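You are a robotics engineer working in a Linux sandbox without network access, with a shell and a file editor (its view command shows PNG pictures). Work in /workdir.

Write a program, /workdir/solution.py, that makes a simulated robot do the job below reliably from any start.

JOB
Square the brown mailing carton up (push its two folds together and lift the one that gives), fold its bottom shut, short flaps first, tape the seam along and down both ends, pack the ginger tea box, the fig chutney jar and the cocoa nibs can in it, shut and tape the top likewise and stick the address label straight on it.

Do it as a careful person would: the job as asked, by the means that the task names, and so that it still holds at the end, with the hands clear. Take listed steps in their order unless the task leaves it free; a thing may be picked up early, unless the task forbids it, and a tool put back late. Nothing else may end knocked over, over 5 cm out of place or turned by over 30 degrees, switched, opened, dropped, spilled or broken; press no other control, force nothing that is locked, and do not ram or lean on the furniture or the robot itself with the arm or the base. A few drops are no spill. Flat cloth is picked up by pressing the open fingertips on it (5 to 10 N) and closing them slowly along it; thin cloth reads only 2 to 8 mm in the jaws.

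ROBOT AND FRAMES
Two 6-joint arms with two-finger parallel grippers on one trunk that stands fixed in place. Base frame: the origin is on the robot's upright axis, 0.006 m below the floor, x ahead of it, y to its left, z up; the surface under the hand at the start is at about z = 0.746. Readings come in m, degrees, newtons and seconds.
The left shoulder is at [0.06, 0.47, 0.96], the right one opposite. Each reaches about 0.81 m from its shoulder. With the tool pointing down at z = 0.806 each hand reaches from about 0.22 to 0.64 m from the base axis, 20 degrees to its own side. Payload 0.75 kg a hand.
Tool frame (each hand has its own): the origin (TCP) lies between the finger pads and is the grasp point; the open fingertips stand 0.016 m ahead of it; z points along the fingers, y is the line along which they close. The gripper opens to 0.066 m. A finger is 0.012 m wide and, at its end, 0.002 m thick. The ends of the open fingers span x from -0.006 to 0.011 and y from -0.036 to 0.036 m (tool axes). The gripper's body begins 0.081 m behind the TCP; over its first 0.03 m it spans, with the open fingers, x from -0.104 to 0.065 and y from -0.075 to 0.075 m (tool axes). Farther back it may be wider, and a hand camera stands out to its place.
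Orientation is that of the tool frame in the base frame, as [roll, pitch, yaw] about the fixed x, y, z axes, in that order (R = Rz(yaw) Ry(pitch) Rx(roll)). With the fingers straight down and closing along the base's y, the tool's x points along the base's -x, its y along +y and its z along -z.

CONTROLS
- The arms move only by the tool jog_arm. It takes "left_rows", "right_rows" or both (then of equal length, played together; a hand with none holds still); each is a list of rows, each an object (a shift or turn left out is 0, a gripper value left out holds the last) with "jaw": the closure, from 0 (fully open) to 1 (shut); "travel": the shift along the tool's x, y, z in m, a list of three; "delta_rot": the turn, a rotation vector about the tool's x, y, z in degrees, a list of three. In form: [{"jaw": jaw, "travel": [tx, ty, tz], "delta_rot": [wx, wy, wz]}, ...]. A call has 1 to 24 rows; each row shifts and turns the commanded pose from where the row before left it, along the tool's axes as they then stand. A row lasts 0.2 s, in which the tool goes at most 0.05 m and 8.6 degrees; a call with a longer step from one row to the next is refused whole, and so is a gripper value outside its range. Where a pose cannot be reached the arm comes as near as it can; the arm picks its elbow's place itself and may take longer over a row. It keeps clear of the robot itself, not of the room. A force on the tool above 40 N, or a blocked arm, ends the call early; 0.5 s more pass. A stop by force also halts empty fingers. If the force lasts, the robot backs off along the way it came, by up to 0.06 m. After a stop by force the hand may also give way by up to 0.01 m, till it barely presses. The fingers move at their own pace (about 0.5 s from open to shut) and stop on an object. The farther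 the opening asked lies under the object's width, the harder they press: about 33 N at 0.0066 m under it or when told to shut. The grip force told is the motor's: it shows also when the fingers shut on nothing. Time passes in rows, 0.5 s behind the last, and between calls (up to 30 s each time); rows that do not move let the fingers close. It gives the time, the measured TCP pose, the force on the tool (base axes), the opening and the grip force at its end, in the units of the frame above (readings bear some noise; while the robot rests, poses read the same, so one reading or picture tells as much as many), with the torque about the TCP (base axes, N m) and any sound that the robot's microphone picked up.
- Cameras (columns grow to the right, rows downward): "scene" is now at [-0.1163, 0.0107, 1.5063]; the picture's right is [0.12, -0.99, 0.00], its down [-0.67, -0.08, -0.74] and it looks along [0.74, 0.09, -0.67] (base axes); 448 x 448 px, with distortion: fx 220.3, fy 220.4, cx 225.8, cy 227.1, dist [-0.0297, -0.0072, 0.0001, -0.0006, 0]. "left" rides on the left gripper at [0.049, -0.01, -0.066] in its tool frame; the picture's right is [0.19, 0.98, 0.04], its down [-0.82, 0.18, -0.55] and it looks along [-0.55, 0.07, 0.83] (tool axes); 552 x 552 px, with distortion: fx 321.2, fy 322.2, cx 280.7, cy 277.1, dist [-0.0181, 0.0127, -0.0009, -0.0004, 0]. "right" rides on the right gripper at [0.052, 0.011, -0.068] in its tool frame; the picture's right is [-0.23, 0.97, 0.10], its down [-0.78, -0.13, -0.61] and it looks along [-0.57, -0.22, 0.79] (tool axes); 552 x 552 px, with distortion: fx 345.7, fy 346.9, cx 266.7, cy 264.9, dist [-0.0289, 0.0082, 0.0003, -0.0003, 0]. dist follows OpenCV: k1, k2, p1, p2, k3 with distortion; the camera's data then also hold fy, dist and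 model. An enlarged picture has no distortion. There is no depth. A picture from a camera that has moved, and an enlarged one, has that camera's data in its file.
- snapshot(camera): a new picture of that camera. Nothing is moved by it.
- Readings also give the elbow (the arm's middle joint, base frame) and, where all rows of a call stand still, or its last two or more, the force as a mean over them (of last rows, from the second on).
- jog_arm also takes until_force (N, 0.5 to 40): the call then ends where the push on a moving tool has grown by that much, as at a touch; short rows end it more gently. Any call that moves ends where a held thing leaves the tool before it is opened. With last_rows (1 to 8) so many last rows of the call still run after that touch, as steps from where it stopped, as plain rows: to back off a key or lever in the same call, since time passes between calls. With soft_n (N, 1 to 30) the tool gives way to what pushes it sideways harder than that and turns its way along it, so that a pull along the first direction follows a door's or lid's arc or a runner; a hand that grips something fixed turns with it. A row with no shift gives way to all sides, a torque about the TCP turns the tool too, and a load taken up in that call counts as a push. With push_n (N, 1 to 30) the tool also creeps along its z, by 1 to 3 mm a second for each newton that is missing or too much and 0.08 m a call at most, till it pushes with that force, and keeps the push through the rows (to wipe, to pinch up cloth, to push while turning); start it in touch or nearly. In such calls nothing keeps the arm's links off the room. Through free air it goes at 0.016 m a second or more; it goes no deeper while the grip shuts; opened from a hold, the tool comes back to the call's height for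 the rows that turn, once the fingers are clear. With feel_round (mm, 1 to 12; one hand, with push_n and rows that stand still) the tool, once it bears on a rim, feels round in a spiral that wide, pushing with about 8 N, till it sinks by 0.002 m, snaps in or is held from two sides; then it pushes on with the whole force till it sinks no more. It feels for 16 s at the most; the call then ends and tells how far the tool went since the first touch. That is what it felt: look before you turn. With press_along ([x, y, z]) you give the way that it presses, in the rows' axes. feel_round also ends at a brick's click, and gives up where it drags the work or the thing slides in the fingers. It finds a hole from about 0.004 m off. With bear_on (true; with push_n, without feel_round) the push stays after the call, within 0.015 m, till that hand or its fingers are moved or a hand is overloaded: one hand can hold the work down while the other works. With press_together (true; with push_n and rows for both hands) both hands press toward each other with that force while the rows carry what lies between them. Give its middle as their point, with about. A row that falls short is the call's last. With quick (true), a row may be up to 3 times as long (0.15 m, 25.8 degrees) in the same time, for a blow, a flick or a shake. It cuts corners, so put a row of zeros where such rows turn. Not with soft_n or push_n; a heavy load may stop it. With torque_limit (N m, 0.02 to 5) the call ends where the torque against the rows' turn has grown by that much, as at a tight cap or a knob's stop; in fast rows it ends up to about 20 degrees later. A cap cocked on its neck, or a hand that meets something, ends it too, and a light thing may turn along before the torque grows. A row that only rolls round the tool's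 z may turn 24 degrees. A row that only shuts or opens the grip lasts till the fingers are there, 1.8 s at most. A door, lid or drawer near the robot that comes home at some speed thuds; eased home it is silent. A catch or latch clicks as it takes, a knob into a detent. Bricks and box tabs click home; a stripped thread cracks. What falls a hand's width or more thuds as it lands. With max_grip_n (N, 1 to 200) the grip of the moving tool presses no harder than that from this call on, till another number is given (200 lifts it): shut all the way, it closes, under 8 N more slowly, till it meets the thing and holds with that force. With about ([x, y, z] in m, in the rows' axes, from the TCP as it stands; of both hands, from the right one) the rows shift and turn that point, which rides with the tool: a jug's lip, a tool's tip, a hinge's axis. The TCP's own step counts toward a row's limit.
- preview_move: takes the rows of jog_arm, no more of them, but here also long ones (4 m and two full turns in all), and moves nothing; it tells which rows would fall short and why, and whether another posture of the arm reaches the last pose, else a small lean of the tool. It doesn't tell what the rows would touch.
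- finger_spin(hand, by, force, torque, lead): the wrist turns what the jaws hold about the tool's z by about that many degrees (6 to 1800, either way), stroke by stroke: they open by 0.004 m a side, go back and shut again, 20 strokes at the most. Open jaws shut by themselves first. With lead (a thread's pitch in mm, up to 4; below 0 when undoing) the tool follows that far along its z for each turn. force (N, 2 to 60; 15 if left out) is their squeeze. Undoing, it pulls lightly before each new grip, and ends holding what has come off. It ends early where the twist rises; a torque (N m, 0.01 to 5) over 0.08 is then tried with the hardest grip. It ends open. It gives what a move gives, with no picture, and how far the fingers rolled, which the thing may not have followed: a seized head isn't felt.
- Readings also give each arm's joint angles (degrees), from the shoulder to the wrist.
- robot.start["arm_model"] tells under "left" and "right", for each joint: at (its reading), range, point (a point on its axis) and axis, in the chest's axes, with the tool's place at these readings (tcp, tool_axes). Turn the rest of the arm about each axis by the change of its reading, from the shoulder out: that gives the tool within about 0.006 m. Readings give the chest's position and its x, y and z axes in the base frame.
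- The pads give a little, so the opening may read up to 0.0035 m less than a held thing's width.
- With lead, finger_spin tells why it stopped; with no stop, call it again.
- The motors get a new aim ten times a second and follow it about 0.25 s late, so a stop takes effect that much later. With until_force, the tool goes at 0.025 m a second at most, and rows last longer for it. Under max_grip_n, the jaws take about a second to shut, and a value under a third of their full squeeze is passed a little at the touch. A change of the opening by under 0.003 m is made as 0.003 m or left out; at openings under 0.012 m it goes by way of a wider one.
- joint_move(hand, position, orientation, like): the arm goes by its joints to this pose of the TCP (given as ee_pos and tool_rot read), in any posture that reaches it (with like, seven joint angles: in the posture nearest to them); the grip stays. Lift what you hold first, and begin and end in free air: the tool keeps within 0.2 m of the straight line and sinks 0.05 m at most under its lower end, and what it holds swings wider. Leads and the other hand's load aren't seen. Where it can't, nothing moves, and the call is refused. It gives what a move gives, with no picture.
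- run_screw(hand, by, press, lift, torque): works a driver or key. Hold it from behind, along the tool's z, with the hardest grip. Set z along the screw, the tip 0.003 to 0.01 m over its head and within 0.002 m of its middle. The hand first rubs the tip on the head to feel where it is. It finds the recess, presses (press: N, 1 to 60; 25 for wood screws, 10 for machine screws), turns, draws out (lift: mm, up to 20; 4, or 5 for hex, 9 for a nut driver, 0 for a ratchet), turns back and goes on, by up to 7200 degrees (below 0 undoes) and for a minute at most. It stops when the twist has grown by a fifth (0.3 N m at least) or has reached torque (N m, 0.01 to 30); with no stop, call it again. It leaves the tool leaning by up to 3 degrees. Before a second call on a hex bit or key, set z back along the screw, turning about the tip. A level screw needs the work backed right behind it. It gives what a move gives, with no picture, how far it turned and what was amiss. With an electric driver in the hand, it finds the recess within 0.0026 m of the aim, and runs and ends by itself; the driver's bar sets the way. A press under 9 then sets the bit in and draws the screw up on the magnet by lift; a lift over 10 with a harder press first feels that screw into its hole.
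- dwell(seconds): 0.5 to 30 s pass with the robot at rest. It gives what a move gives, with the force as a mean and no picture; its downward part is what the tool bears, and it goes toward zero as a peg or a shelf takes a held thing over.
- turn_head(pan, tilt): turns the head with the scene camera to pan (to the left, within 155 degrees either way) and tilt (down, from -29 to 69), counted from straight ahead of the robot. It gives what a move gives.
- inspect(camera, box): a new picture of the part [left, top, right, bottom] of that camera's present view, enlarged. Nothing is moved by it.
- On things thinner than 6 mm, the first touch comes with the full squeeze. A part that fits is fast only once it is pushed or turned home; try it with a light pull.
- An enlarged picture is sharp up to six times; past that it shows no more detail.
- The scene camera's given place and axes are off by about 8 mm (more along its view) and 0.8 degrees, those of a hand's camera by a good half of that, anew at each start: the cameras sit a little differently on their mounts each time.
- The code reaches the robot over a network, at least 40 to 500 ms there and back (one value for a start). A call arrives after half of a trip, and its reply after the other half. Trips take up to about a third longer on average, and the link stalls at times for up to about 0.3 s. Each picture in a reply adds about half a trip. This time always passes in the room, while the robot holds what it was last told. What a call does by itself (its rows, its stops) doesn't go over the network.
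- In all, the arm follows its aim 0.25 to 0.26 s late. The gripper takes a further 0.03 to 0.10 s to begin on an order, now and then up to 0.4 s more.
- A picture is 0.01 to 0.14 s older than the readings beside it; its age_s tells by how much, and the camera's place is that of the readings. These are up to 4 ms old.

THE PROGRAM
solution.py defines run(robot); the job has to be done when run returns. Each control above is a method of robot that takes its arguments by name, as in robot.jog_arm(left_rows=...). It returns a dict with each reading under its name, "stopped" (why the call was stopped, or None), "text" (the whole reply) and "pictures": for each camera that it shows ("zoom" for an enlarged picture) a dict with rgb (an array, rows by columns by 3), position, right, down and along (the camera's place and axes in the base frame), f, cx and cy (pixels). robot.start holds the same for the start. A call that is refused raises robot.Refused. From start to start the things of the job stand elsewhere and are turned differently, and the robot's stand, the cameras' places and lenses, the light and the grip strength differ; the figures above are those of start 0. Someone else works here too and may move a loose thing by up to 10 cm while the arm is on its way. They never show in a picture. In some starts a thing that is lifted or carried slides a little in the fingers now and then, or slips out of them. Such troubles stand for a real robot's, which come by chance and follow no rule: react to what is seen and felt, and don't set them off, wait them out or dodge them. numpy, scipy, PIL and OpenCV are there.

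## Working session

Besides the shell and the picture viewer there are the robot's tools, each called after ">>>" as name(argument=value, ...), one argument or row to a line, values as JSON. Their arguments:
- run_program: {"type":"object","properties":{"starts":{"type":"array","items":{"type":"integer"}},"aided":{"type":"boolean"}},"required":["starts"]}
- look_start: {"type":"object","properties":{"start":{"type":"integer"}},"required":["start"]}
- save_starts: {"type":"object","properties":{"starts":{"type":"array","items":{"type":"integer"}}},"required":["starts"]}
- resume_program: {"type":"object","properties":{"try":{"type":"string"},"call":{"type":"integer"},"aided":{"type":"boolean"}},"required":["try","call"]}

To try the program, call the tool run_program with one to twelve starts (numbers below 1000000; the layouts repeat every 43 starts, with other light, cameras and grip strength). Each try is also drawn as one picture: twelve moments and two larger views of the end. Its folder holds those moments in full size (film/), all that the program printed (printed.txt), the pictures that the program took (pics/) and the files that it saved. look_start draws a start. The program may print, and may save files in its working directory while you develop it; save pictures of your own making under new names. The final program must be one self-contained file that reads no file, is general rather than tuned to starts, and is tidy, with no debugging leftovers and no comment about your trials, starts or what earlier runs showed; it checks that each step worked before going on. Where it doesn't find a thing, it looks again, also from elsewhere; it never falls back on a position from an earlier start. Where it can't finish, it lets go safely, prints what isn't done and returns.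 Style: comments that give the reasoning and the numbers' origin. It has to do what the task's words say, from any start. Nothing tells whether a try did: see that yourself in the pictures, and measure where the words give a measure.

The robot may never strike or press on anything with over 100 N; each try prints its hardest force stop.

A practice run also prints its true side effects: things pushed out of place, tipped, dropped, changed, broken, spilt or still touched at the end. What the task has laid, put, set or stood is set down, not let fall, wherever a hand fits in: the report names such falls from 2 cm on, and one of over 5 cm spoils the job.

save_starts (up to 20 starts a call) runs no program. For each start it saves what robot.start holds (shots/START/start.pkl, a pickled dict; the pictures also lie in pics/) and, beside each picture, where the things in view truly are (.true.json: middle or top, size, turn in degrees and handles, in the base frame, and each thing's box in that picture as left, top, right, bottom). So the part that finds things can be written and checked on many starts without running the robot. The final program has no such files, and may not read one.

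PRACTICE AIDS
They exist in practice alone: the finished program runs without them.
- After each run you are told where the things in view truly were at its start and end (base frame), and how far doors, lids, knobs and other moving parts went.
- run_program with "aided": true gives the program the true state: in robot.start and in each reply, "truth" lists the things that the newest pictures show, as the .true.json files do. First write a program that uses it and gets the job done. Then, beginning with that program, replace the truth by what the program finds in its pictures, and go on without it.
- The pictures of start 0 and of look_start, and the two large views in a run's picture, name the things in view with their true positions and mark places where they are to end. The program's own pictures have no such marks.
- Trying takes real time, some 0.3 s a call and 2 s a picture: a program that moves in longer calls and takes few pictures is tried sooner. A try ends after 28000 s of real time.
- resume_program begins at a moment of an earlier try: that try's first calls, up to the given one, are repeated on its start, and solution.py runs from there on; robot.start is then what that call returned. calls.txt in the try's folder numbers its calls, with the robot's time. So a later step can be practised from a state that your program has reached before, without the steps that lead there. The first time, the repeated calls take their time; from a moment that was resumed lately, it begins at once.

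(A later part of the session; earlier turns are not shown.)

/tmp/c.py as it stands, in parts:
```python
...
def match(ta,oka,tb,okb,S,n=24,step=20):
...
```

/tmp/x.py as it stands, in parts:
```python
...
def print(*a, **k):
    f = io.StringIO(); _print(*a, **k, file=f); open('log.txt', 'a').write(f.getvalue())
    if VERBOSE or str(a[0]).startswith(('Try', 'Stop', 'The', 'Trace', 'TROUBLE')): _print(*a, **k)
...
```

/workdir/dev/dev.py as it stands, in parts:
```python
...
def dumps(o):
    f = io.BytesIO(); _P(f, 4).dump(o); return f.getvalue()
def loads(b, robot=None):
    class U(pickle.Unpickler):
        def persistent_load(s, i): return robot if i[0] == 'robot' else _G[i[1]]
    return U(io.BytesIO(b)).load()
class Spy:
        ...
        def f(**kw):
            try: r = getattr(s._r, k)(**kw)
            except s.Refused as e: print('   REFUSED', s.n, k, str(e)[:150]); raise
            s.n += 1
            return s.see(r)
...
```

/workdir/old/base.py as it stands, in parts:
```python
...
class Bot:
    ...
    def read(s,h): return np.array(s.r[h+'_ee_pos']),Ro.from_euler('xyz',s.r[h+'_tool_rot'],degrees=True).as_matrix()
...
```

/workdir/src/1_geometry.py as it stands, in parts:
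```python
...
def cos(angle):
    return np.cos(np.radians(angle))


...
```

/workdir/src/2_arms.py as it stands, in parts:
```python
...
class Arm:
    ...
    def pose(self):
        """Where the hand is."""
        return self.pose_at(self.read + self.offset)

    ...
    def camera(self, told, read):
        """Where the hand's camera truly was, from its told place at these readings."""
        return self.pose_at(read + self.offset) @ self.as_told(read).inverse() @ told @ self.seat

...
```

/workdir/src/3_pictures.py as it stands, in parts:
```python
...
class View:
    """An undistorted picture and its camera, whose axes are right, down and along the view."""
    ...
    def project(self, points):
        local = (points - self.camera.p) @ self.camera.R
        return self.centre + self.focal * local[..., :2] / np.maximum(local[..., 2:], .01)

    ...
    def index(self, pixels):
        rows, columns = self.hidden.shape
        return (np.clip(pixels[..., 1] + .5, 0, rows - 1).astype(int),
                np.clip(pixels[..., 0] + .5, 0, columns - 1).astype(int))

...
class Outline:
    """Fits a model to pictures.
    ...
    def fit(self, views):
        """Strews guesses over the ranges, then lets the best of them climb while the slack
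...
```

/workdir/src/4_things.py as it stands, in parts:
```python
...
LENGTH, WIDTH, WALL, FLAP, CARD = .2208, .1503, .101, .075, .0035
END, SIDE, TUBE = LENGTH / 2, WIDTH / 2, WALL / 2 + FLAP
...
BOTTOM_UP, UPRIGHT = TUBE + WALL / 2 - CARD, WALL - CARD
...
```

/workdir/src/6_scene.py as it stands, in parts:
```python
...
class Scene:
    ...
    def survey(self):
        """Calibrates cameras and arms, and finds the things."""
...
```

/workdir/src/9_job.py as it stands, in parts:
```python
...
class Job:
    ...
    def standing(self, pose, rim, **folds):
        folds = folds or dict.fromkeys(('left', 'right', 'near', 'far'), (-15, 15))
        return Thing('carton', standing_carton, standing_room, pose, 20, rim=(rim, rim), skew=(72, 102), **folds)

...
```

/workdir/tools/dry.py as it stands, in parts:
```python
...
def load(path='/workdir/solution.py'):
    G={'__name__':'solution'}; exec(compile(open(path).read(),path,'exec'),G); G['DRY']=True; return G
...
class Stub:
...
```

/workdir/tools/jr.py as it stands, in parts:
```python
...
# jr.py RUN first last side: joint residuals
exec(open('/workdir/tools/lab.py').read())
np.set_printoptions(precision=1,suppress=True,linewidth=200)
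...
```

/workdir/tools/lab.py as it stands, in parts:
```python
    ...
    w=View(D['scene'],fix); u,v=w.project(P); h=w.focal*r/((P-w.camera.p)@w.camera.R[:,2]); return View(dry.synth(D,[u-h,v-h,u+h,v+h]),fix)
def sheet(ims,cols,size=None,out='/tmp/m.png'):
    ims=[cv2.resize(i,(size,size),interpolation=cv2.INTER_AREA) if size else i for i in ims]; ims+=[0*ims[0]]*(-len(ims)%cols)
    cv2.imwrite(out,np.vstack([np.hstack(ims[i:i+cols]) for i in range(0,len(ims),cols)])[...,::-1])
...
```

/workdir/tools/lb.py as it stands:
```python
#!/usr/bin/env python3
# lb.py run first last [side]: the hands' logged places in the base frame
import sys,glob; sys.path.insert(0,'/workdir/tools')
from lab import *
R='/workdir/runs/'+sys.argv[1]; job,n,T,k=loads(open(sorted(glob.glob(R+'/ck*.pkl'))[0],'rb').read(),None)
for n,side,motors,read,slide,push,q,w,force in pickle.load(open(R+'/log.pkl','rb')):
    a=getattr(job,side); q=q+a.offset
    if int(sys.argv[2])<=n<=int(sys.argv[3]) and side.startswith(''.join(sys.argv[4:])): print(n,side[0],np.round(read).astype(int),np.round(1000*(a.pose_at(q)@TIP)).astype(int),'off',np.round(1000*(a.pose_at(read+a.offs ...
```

```bash
cd /workdir && cat > /tmp/t.py <<'E'
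import resource
exec(open('tools/lab.py').read())
G=dry.load(); R=dry.Stub(G,'16'); job=G['Job'](G['Spy'](R))
def rss(): return resource.getrusage(0).ru_maxrss//1024
cal0=G['calibrate']
def c(*a):
    print('before',rss()); t=time.process_time(); r=cal0(*a); print('after',rss(),time.process_time()-t); return r
G['calibrate']=c
print('start',rss()); job.scene.survey(); print('end',rss())
E
OMP_NUM_THREADS=1 python3 /tmp/t.py; cat src/5_calibration.py | sed -n 1,118p
```

```text
start 149
before 333
after 500 12.958031527000001
end 500
# ------------------------------------------------------------------------------- calibration

# The hands truly lie up to 6 degrees from their readings, some 2 cm at the fingertips, and the
# carton's folds are 7 mm thick. So all three cameras look at the table, patches of its grain
# are matched between their pictures, and one fit gives what makes the pictures agree:
# the table's height, how the scene camera sits, and for each arm its joints' zero errors, how
# it stands on its foot and how its camera sits. These are their likely sizes, in mm and degrees.
SPREAD = np.r_[10, 5, 5, 7, .5, .5, .5, np.tile(np.r_[.6, .6, .6, 2.5, 1.5, 2, 3, 3, 3, .3, .3, .3,
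                                                      3, 3, 5, .4, .4, .4], 2)]
GROUND = np.stack(np.meshgrid(np.arange(.1, .85, .001), np.arange(-.9, .45, .001), indexing='ij'), -1)
PATCH = 22


def grain(view, surface):
    """The picture laid onto the surface, with only its fine pattern left, and where it is valid."""
    pixels = view.project(surface).astype(np.float32)
    flat = cv2.remap(view.rgb, pixels, None, cv2.INTER_LINEAR)
    # The robot is dark; and a surface seen from afar or at a slant has no grain left.
    rays = surface - view.camera.p
    sharp = np.einsum('ijk,ijk->ij', rays, rays) < .003 * view.focal * -rays[..., 2]
    valid = cv2.erode(np.float32(sharp & (flat[..., 0] > 70)), np.ones((9, 9)))

    def mean(image, width):
        return (cv2.GaussianBlur(image * valid, (0, 0), width)
                / (cv2.GaussianBlur(valid, (0, 0), width) + 1e-4))

    light = np.log(cv2.cvtColor(flat, cv2.COLOR_RGB2GRAY) + np.float32(10))
    pattern = mean(light, 1) - mean(light, 4)
    return pattern / (np.sqrt(mean(pattern ** 2, 6)) + .003) * valid, valid


def shift_between(first, second, row, column, reach):
    """By how many cells a patch of the first pattern lies off in the second; None if unclear."""
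    def around(image, half):
        return image[row - half:row + half + 1, column - half:column + half + 1]

    like = cv2.matchTemplate(around(second, PATCH + reach), around(first, PATCH), cv2.TM_CCOEFF_NORMED)
    _, best, _, (j, i) = cv2.minMaxLoc(like)
    if best < .5 or min(i, j) == 0 or max(i, j) == 2 * reach:
        return None
    (a, b, c), (d, _, e), (f, g, h) = like[i - 1:i + 2, j - 1:j + 2]
    mixed = (c + f - a - h) / 4
    curve = np.array([[2 * best - b - g, mixed], [mixed, 2 * best - d - e]])
    rival = cv2.circle(like, (j, i), 4, 0, -1).max()
    # Straight grain fixes one direction only, and the carton's flutes repeat.
    if np.linalg.eigvalsh(curve)[0] < .004 or rival > best - .05:
        return None
    return vec(i, j) - reach + np.linalg.solve(curve, vec(g - b, e - d) / 2)


def match_grain(views, surface, reach, dice):
    """Pairs of sightings of one spot: the views' numbers, and the spot as each of them places it."""
    patterns, valid = zip(*(grain(view, surface) for view in views))
    covered = np.array([cv2.blur(mask, (2 * PATCH, 2 * PATCH)) > .8 for mask in valid])
    pairs, spots = [], []
    edge = PATCH + reach + 2
    for row, column in itertools.product(*(range(edge, size - edge, 18) for size in surface.shape[:2])):
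        seen = dice.permutation(np.flatnonzero(covered[:, row, column]))
        for a, b in [*zip(seen, seen[1:]), *zip(seen, seen[2:])]:
            if norm(views[a].camera.p - views[b].camera.p) > .01:
                shift = shift_between(patterns[a], patterns[b], row, column, reach)
                if shift is not None:
                    pairs.append((a, b))
                    spots.append(surface[row, column] + [ZERO, (*shift / 1000, 0)])
    return np.array(pairs), np.array(spots)


def calibrate(shots, arms, table, relief, dice):
    """Corrects the arms from shots (view, arm or None, joint readings) of the table with `relief`
    lying on it. Gives the table's height, how the scene camera sits, and the outline of the part
    of the table that several pictures have shown to be there."""
    told = [view.camera for view, _, _ in shots]

    def slip(errors):
        return Pose(errors[:3] / 1000, twist(errors[3:]))

    def cameras(errors):
        for arm, (offset, foot, seat) in zip(arms, errors[7:].reshape(2, 3, 6)):
            arm.offset, arm.shoulder, arm.seat = offset, arm.told @ slip(foot), slip(seat)
        return [arm.camera(camera, read) if arm else camera @ slip(errors[1:7])
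                for camera, (_, arm, read) in zip(told, shots)]

    def paired(errors):
        places, axes = zip(*((camera.p, camera.R) for camera in cameras(errors)))
        return np.array(places)[pairs] - Z * errors[0] / 1000, np.array(axes)[pairs]

    def misses(errors):
        """How far apart (mm) the two rays of each pair meet the surface."""
        places, axes = paired(errors)
        ways = np.einsum('...ij,...j', axes, rays)
        hits = places + ways * (spots - places)[..., 2:] / ways[..., 2:]
        return 1000 * (hits[:, 0, :2] - hits[:, 1, :2])

    errors, views = np.zeros(len(SPREAD)), [view for view, _, _ in shots]
    for reach, loose, tight in ((45, 30, 2), (25, 10, 1), (5, 1.5, .5)):
        for view, camera in zip(views, cameras(errors)):
            view.camera = camera.shifted(-Z * errors[0] / 1000)
        pairs, spots = match_grain(views, np.dstack([GROUND, relief + table]), reach, dice)
        if len(pairs) < 100:
            raise Trouble('the table shows too little pattern to calibrate the arms')
        places, axes = paired(errors)
        rays = np.einsum('...ji,...j', axes, spots - places)
        # However many patches a picture has, they share its errors and count as 25 at most.
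        share = np.sqrt(np.minimum(1, 25 / np.bincount(pairs.ravel())[pairs].min(1)))
        for tolerance in np.geomspace(loose, tight, 10):
            miss = misses(errors)
            weight = (share / tolerance / (1 + (miss ** 2).sum(1) / tolerance ** 2))[:, None]
            slopes = np.array([((misses(errors + step) - miss) / .01 * weight).ravel()
                               for step in .01 * np.eye(len(errors))])
            errors = errors - np.linalg.solve(slopes @ slopes.T + np.diag(SPREAD ** -2),
                                              slopes @ (miss * weight).ravel() + errors / SPREAD ** 2)
    agree = norm(misses(errors), axis=1) < 1
    counts = np.bincount(pairs[agree].ravel(), minlength=len(shots))
    for arm in arms:
        if sum(count > 30 for count, shot in zip(counts, shots) if shot[1] is arm) < 5:
            raise Trouble(f'the pictures of the {arm.side} hand do not agree with each other')
    seen, times = np.unique(spots[agree, 0, :2], axis=0, return_counts=True)
    return table + errors[0] / 1000, slip(errors[1:7]), cv2.convexHull(np.float32(seen[times > 1]))
```

```bash
cd /workdir && grep -A4 "^== 12" runs/103_start92/log.txt | cut -c1-150; grep -B3 "^== 12" runs/103_start92/log.txt | head -2| cut -c1-100; grep -m1 " spot" runs/103_start92/log.txt; for s in 95 97 98; do echo $s; grep -B3 "TXT.*right hand): the force" runs/103_start$s/log.txt | cut -c1-130; done; cat tools/rips.py | head -20; tools/rips.py 103_start94 | cut -c1-330
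```

```text
== 12 stick the label on n=388 t=1141
  391 look feeder q0.82 (0.522 -0.043 -88) moved [0 0]  err [1 2] -0 
  391 enter left -0.006 #0 [-63.  39. 102. 144.  40.  99.] ['label', 'take_label']
TROUBLE n=391 label take_label enter: the left hand has no room or no reach for its way
Trying again, as the left hand has no room or no reach for its way.
  387 look tape_gun(hand) q0.66 (0.271 -0.730 -1) moved [-2  9]  err [-7 12] -4 
  388 look taped_carton q0.86 (0.365 -0.165 -69) moved [6 0] skew=90.5
  spot (0.365 -0.170 -68) 0.003 ['gin', 'coc', 'fig'] 5s
95
   TXT 389 heard: snap, rip, snap
  390 rolled [-123   13   61] harder 0 h[ 2  6 -4] slope 68 side -8 roller [-136  -16   51] wall [-107   -8] w21.4
  396 gauge: roller moved [1 0 7] lean 36 | grip 29.0 true h[2 3 0] slope 114 side -9 roller [179 -52 191] wall [-107   -9]
   TXT 400 stopped in row 1 (right hand): the force on the tool passed its limit at 48 N (the readings are from after the stop); t
97
   TXT 426 heard: snap
  427 rolled [-138   12   67] harder 0 h[16  3  5] slope 67 side -0 roller [-137    3   50] wall [-108   -2] w20.8
  433 gauge: roller moved [13  0  1] lean 40 | grip 22.6 true h[ 2  1 -8] slope 111 side -1 roller [198 -84 167] wall [-109   -4]
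   TXT 436 stopped in row 11 (right hand): the force on the tool passed its limit at 40 N (the readings are from after the stop); 
98
   TXT 281 heard: snap, rip, snap
  282 rolled [-104   10  139] harder 7 h[ 7  8 -2] slope 44 side -11 roller [-117  -26  110] wall [-108   -4] w23.2
  288 gauge: roller moved [ 1  0 -2] lean 38 | grip 26.8 true h[2 5 4] slope 115 side -5 roller [185 -55 186] wall [-109   -5]
   TXT 293 stopped in row 1 (right hand): the force on the tool passed its limit at 60 N (the readings are from after the stop); t
#!/usr/bin/env python3
import glob,re,sys
for R in sorted(glob.glob('/workdir/runs/%s*'%sys.argv[1])):
    o=''
    for l in open(R+'/log.txt'):
        if 'heard' in l: o+=l.split('heard:')[1].replace('rip','r').replace('snap','S').replace(', ','').strip()+'.'
        elif ' felt ' in l: o+='<%s>'%l.split()[-1]
        elif ' rolled ' in l: o+='%s|'%l.split('harder ')[1].split()[0].replace('0','').replace('None','X')
        elif 'gauge:' in l:
            if '|' in o: print(R[-3:],o.replace('.|','|'))
            o=''
t94 r|rrr|r|rr|rr|rr|r|<2.2>r.<2.3><2.9>r.2|S.2|
t94 rSr|rrr|r|rr|rr|rr|r|<2.0>r.<1.8><1.9><2.1><2.3><2.4>S.rSr.5|S.5|
t94 rSr|rrr.r|r|r|rr|r|r|<1.4><1.6><1.7><1.8><1.8><2.0>r.<2.1><2.3>SrSr.Sr.7|S.7|
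t94 rSr|rrr|r|rr|rr|rr|r|<1.5><1.3><1.4><1.6>r.<1.7><1.8><2.0><2.1>S.X|
t94 rSr|rrr|r|rrr|r|rr|r|<1.8><1.7>r.<2.0>r.<2.3><2.3><2.3><2.3><2.4>Sr.rS.7|
```

```bash
cd /workdir && tools/rips.py 103_ | grep -v t94 | sed -E 's/^(...) ([^|]*\|){7}/\1 /' | cut -c1-110; grep -B1 -A2 "felt" runs/103_start94/log.txt | grep "rolled.*slope" | cut -c1-120; ls runs/103_start94/pics | awk -F_ '$1>=385 && $1<=432' | tr '\n' ' '; tools/lb.py 103_start94 400 416 r | cut -c1-110
```

```text
101 r.<4.0>r.r|S|
101 r.<3.4>r.rSr|S|
103 r.<2.4><2.6>r.1|S.1|
104 X|
104 <2.2>r.<2.1><2.3><2.6>r.r.3|S.3|
104 r.<3.5>r.rSr|S|
t89 r.<3.7>r.r|S|
t89 r.<4.6>r.r|SrS|
t92 <1.7>r.<1.7><2.1><2.2><2.3><2.3>r.<2.2><2.2>r.7|S.7|
t92 r.<3.9>r|SrS|
t95 <0.1><0.3><0.7><0.7><0.7>r.<1.0><1.0><1.0>r.7|S.7|
t95 r.<2.5>r.r|SrS|
t97 <0.4><0.8><0.8><0.9><1.1><1.5><1.9><2.3>S.7|
t97 r.r.<5.5>r.rSr|S|
t98 <1.7><1.8><2.0>r.<2.2><2.2><2.2><2.3>r.<2.3>S.X|
t98 <0.3><0.8><1.4><1.4><1.5><1.6><1.6><1.7>SrS.7|
t98 r.<3.2>r.r|SrS|
t99 <2.2><2.1><2.1><2.1><2.2><2.4>r.<2.7>r.6|S.6|
  239 rolled [-118   12  132] harder 2 h[ 8  2 -1] slope 42 side -8 roller [-124  -16  111] wall [-112  -10] w23.0
  548 rolled [-98  11  67] harder None h[6 7 1] slope 47 side -8 roller [-117  -18   29] wall [-110   -4] w24.1
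390_zoom.json 390_zoom.png 396_zoom.json 396_zoom.png 397_zoom.json 397_zoom.png 401_zoom.json 401_zoom.png 420_zoom.json 420_zoom.png 421_zoom.json 421_zoom.png 424_zoom.json 424_zoom.png 425_zoom.json 425_zoom.png 426_zoom.json 426_zoom.png 400 r [  68    3  107  -58   67 -105] [ 357 -139 1026] off [ 5  3 13] P [ 0  2 -4] F [ -1 -10   7]
401 r [  73   13   96  -58   75 -107] [ 344  -90 1022] off [ 4  3 11] P [ 0  2 -4] F [ -1 -10   6]
402 r [  76   22   83  -56   82 -110] [ 332  -44 1018] off [2 5 9] P [ 0  2 -4] F [ -2 -12   0]
403 r [  77   26   80  -56   84 -110] [ 329  -33 1016] off [-1  5 -5] P [ 0  2 -4] F [ -3 -14  -6]
404 r [  79   47   54  -61   96 -133] [337  24 974] off [ 0 -3  0] P [ 1 -2  0] F [ -4 -16  -4]
405 r [  79   48   55  -61   97 -133] [337  23 974] off [-1 -3 -3] P [ 1 -3  0] F [ 3 26 -6]
406 r [  79   47   55  -61   96 -133] [338  21 974] off [-1 -3 -1] P [ 1 -3  0] F [ 3 27 -6]
407 r [  78   47   56  -62   96 -133] [338  20 974] off [ 0 -4 -1] P [ 1 -4  0] F [ 3 26 -6]
408 r [  78   46   57  -62   96 -133] [338  19 974] off [ 1 -4 -1] P [ 1 -4  0] F [ 3 26 -6]
409 r [  78   46   57  -62   96 -133] [339  18 974] off [ 2 -5  0] P [ 1 -4  0] F [ 3 26 -7]
410 r [  79   48   55  -63   97 -134] [337  22 960] off [ 1 -6  7] P [ 1 -4  0] F [ -4 -14  -3]
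411 r [  79   51   57  -62   95 -130] [337  22 930] off [ 0 -6  0] P [ 1 -4  0] F [-2  5  0]
413 r [  73   24   89  -58   74 -108] [355 -45 965] off [ 1 -3 14] P [ 1 -5  0] F [ 1 22  4]
416 r [  40  -21  124  -43   46 -133] [ 405 -296 1071] off [ 2  1 -1] P [0 0 0] F [ 8  7 -1]
```

```bash
cd /workdir && cat > tools/ends.py <<'E'
#!/usr/bin/env python3
# ends.py RUNPREFIX...: the left end after each strip
import glob,re,sys,cv2,numpy as np
ims=[]
for R in sorted(sum((glob.glob('/workdir/runs/%s*'%a) for a in sys.argv[1:]),[])):
    pend=False; st=''
    for l in open(R+'/log.txt'):
        if l.startswith('== '): st=l.split()[1]
        if ' felt ' in l: pend=True
        m=re.match(r'\s+(\d+) look taped_carton',l)
        if m and pend:
            pend=False; f=glob.glob(R+'/pics/%03d_zoom.png'%int(m[1])) or glob.glob(R+'/fit%03d_*'%int(m[1]))
            im=cv2.imread(f[0])[70:340,20:240].copy(); cv2.putText(im,'%s %s n%s'%(R.split('start')[1],st,m[1]),(2,14),0,.5,(255,255,255),2); ims.append(im)
c=7; ims+=[0*ims[0]]*(-len(ims)%c); cv2.imwrite('/tmp/m.png',np.vstack([np.hstack(ims[i:i+c]) for i in range(0,len(ims),c)]))
E
chmod +x tools/ends.py; tools/ends.py 103_
```

```text
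(no output)
```

View /tmp/m.png

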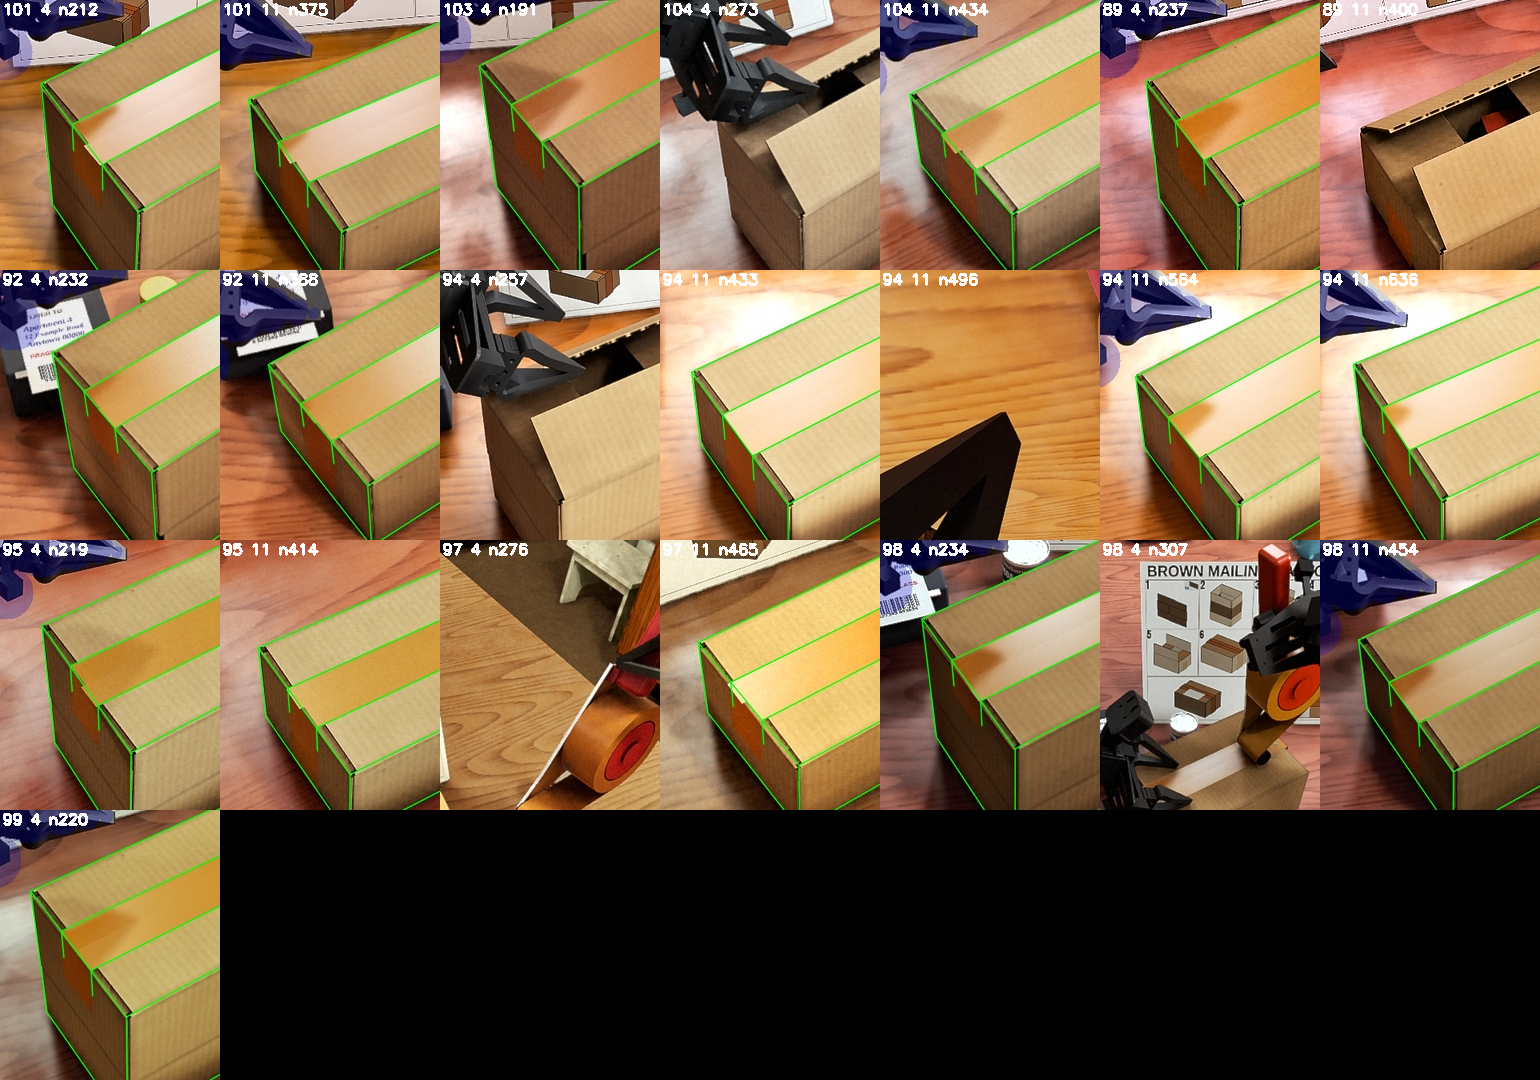

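```bash
cd /workdir && cat >> tools/lab.py <<'E'
import glob,json,re
def view_at(R,n,seat=None):
    calls=[int(l.split()[0]) for l in open(R+'/calls.txt') if l.split()[-1]=='inspect']; f=sorted(glob.glob(R+'/pics/*_zoom.png'),key=lambda f:int(f.split('/')[-1].split('_')[0]))
    assert len(calls)==len(f),(len(calls),len(f)); f=f[calls.index(n)]; d=json.load(open(f[:-3]+'json')); d['rgb']=cv2.imread(f)[...,::-1].copy(); v=View(d)
    if seat: v.camera=v.camera@seat
    return v
def job_of(R,k=1): return loads(open(glob.glob(R+'/ck%02d_*'%k)[0],'rb').read(),None)[0]
E
cat > tools/ends.py <<'E'
#!/usr/bin/env python3
# ends.py RUNPREFIX...: the left end after each strip
exec(open('/workdir/tools/lab.py').read())
ims=[]; out=[]
for R in sorted(sum((glob.glob('/workdir/runs/%s*'%a) for a in sys.argv[1:]),[])):
    pend=False; st=''
    for l in open(R+'/log.txt'):
        if l.startswith('== '): st=l.split()[1]
        if ' rolled ' in l: pend=True
        m=re.match(r'\s+(\d+) look taped_carton q(\S+) \((\S+) (\S+) (\S+)\)',l)
        if m and pend and float(m[2])>.66:
            pend=False; sc=job_of(R).scene; v=view_at(R,int(m[1]),sc.seat); rim=BOTTOM_UP if st=='4' else UPRIGHT
            s=Outline(taped_carton,standing((float(m[3]),float(m[4]),sc.table),float(m[5])),x=.002,y=.002,yaw=1,rim=(rim,rim),skew=(82,98)).fit([v])
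            y,d=np.meshgrid(np.linspace(.09,-.09,150),np.linspace(-.03,.08,92)); P=np.dstack([-END-CARD/2+y*cos(s.skew)+np.maximum(-d,0),y,rim+2*CARD-np.maximum(d,0)])
            im=cv2.remap(v.rgb,v.project(s.pose@P).astype(np.float32),None,1); v.__dict__.pop('edges',0); name='%s %s n%s'%(R.split('start')[1],st,m[1]); out.append((name,v,s))
            im=np.uint8(255*(im/255)**.7)
            for k in (0,.022,.044): im[int((k+.03)/.11*91),:8]=(0,255,0)
            cv2.putText(im,name,(2,12),0,.42,(0,0,0),1); ims.append(im)
sheet(ims,8); open('/tmp/ends.pkl','wb').write(dumps(out))
E
OMP_NUM_THREADS=1 tools/ends.py 103_ 099_ 092_
```

```text
(no output)
```

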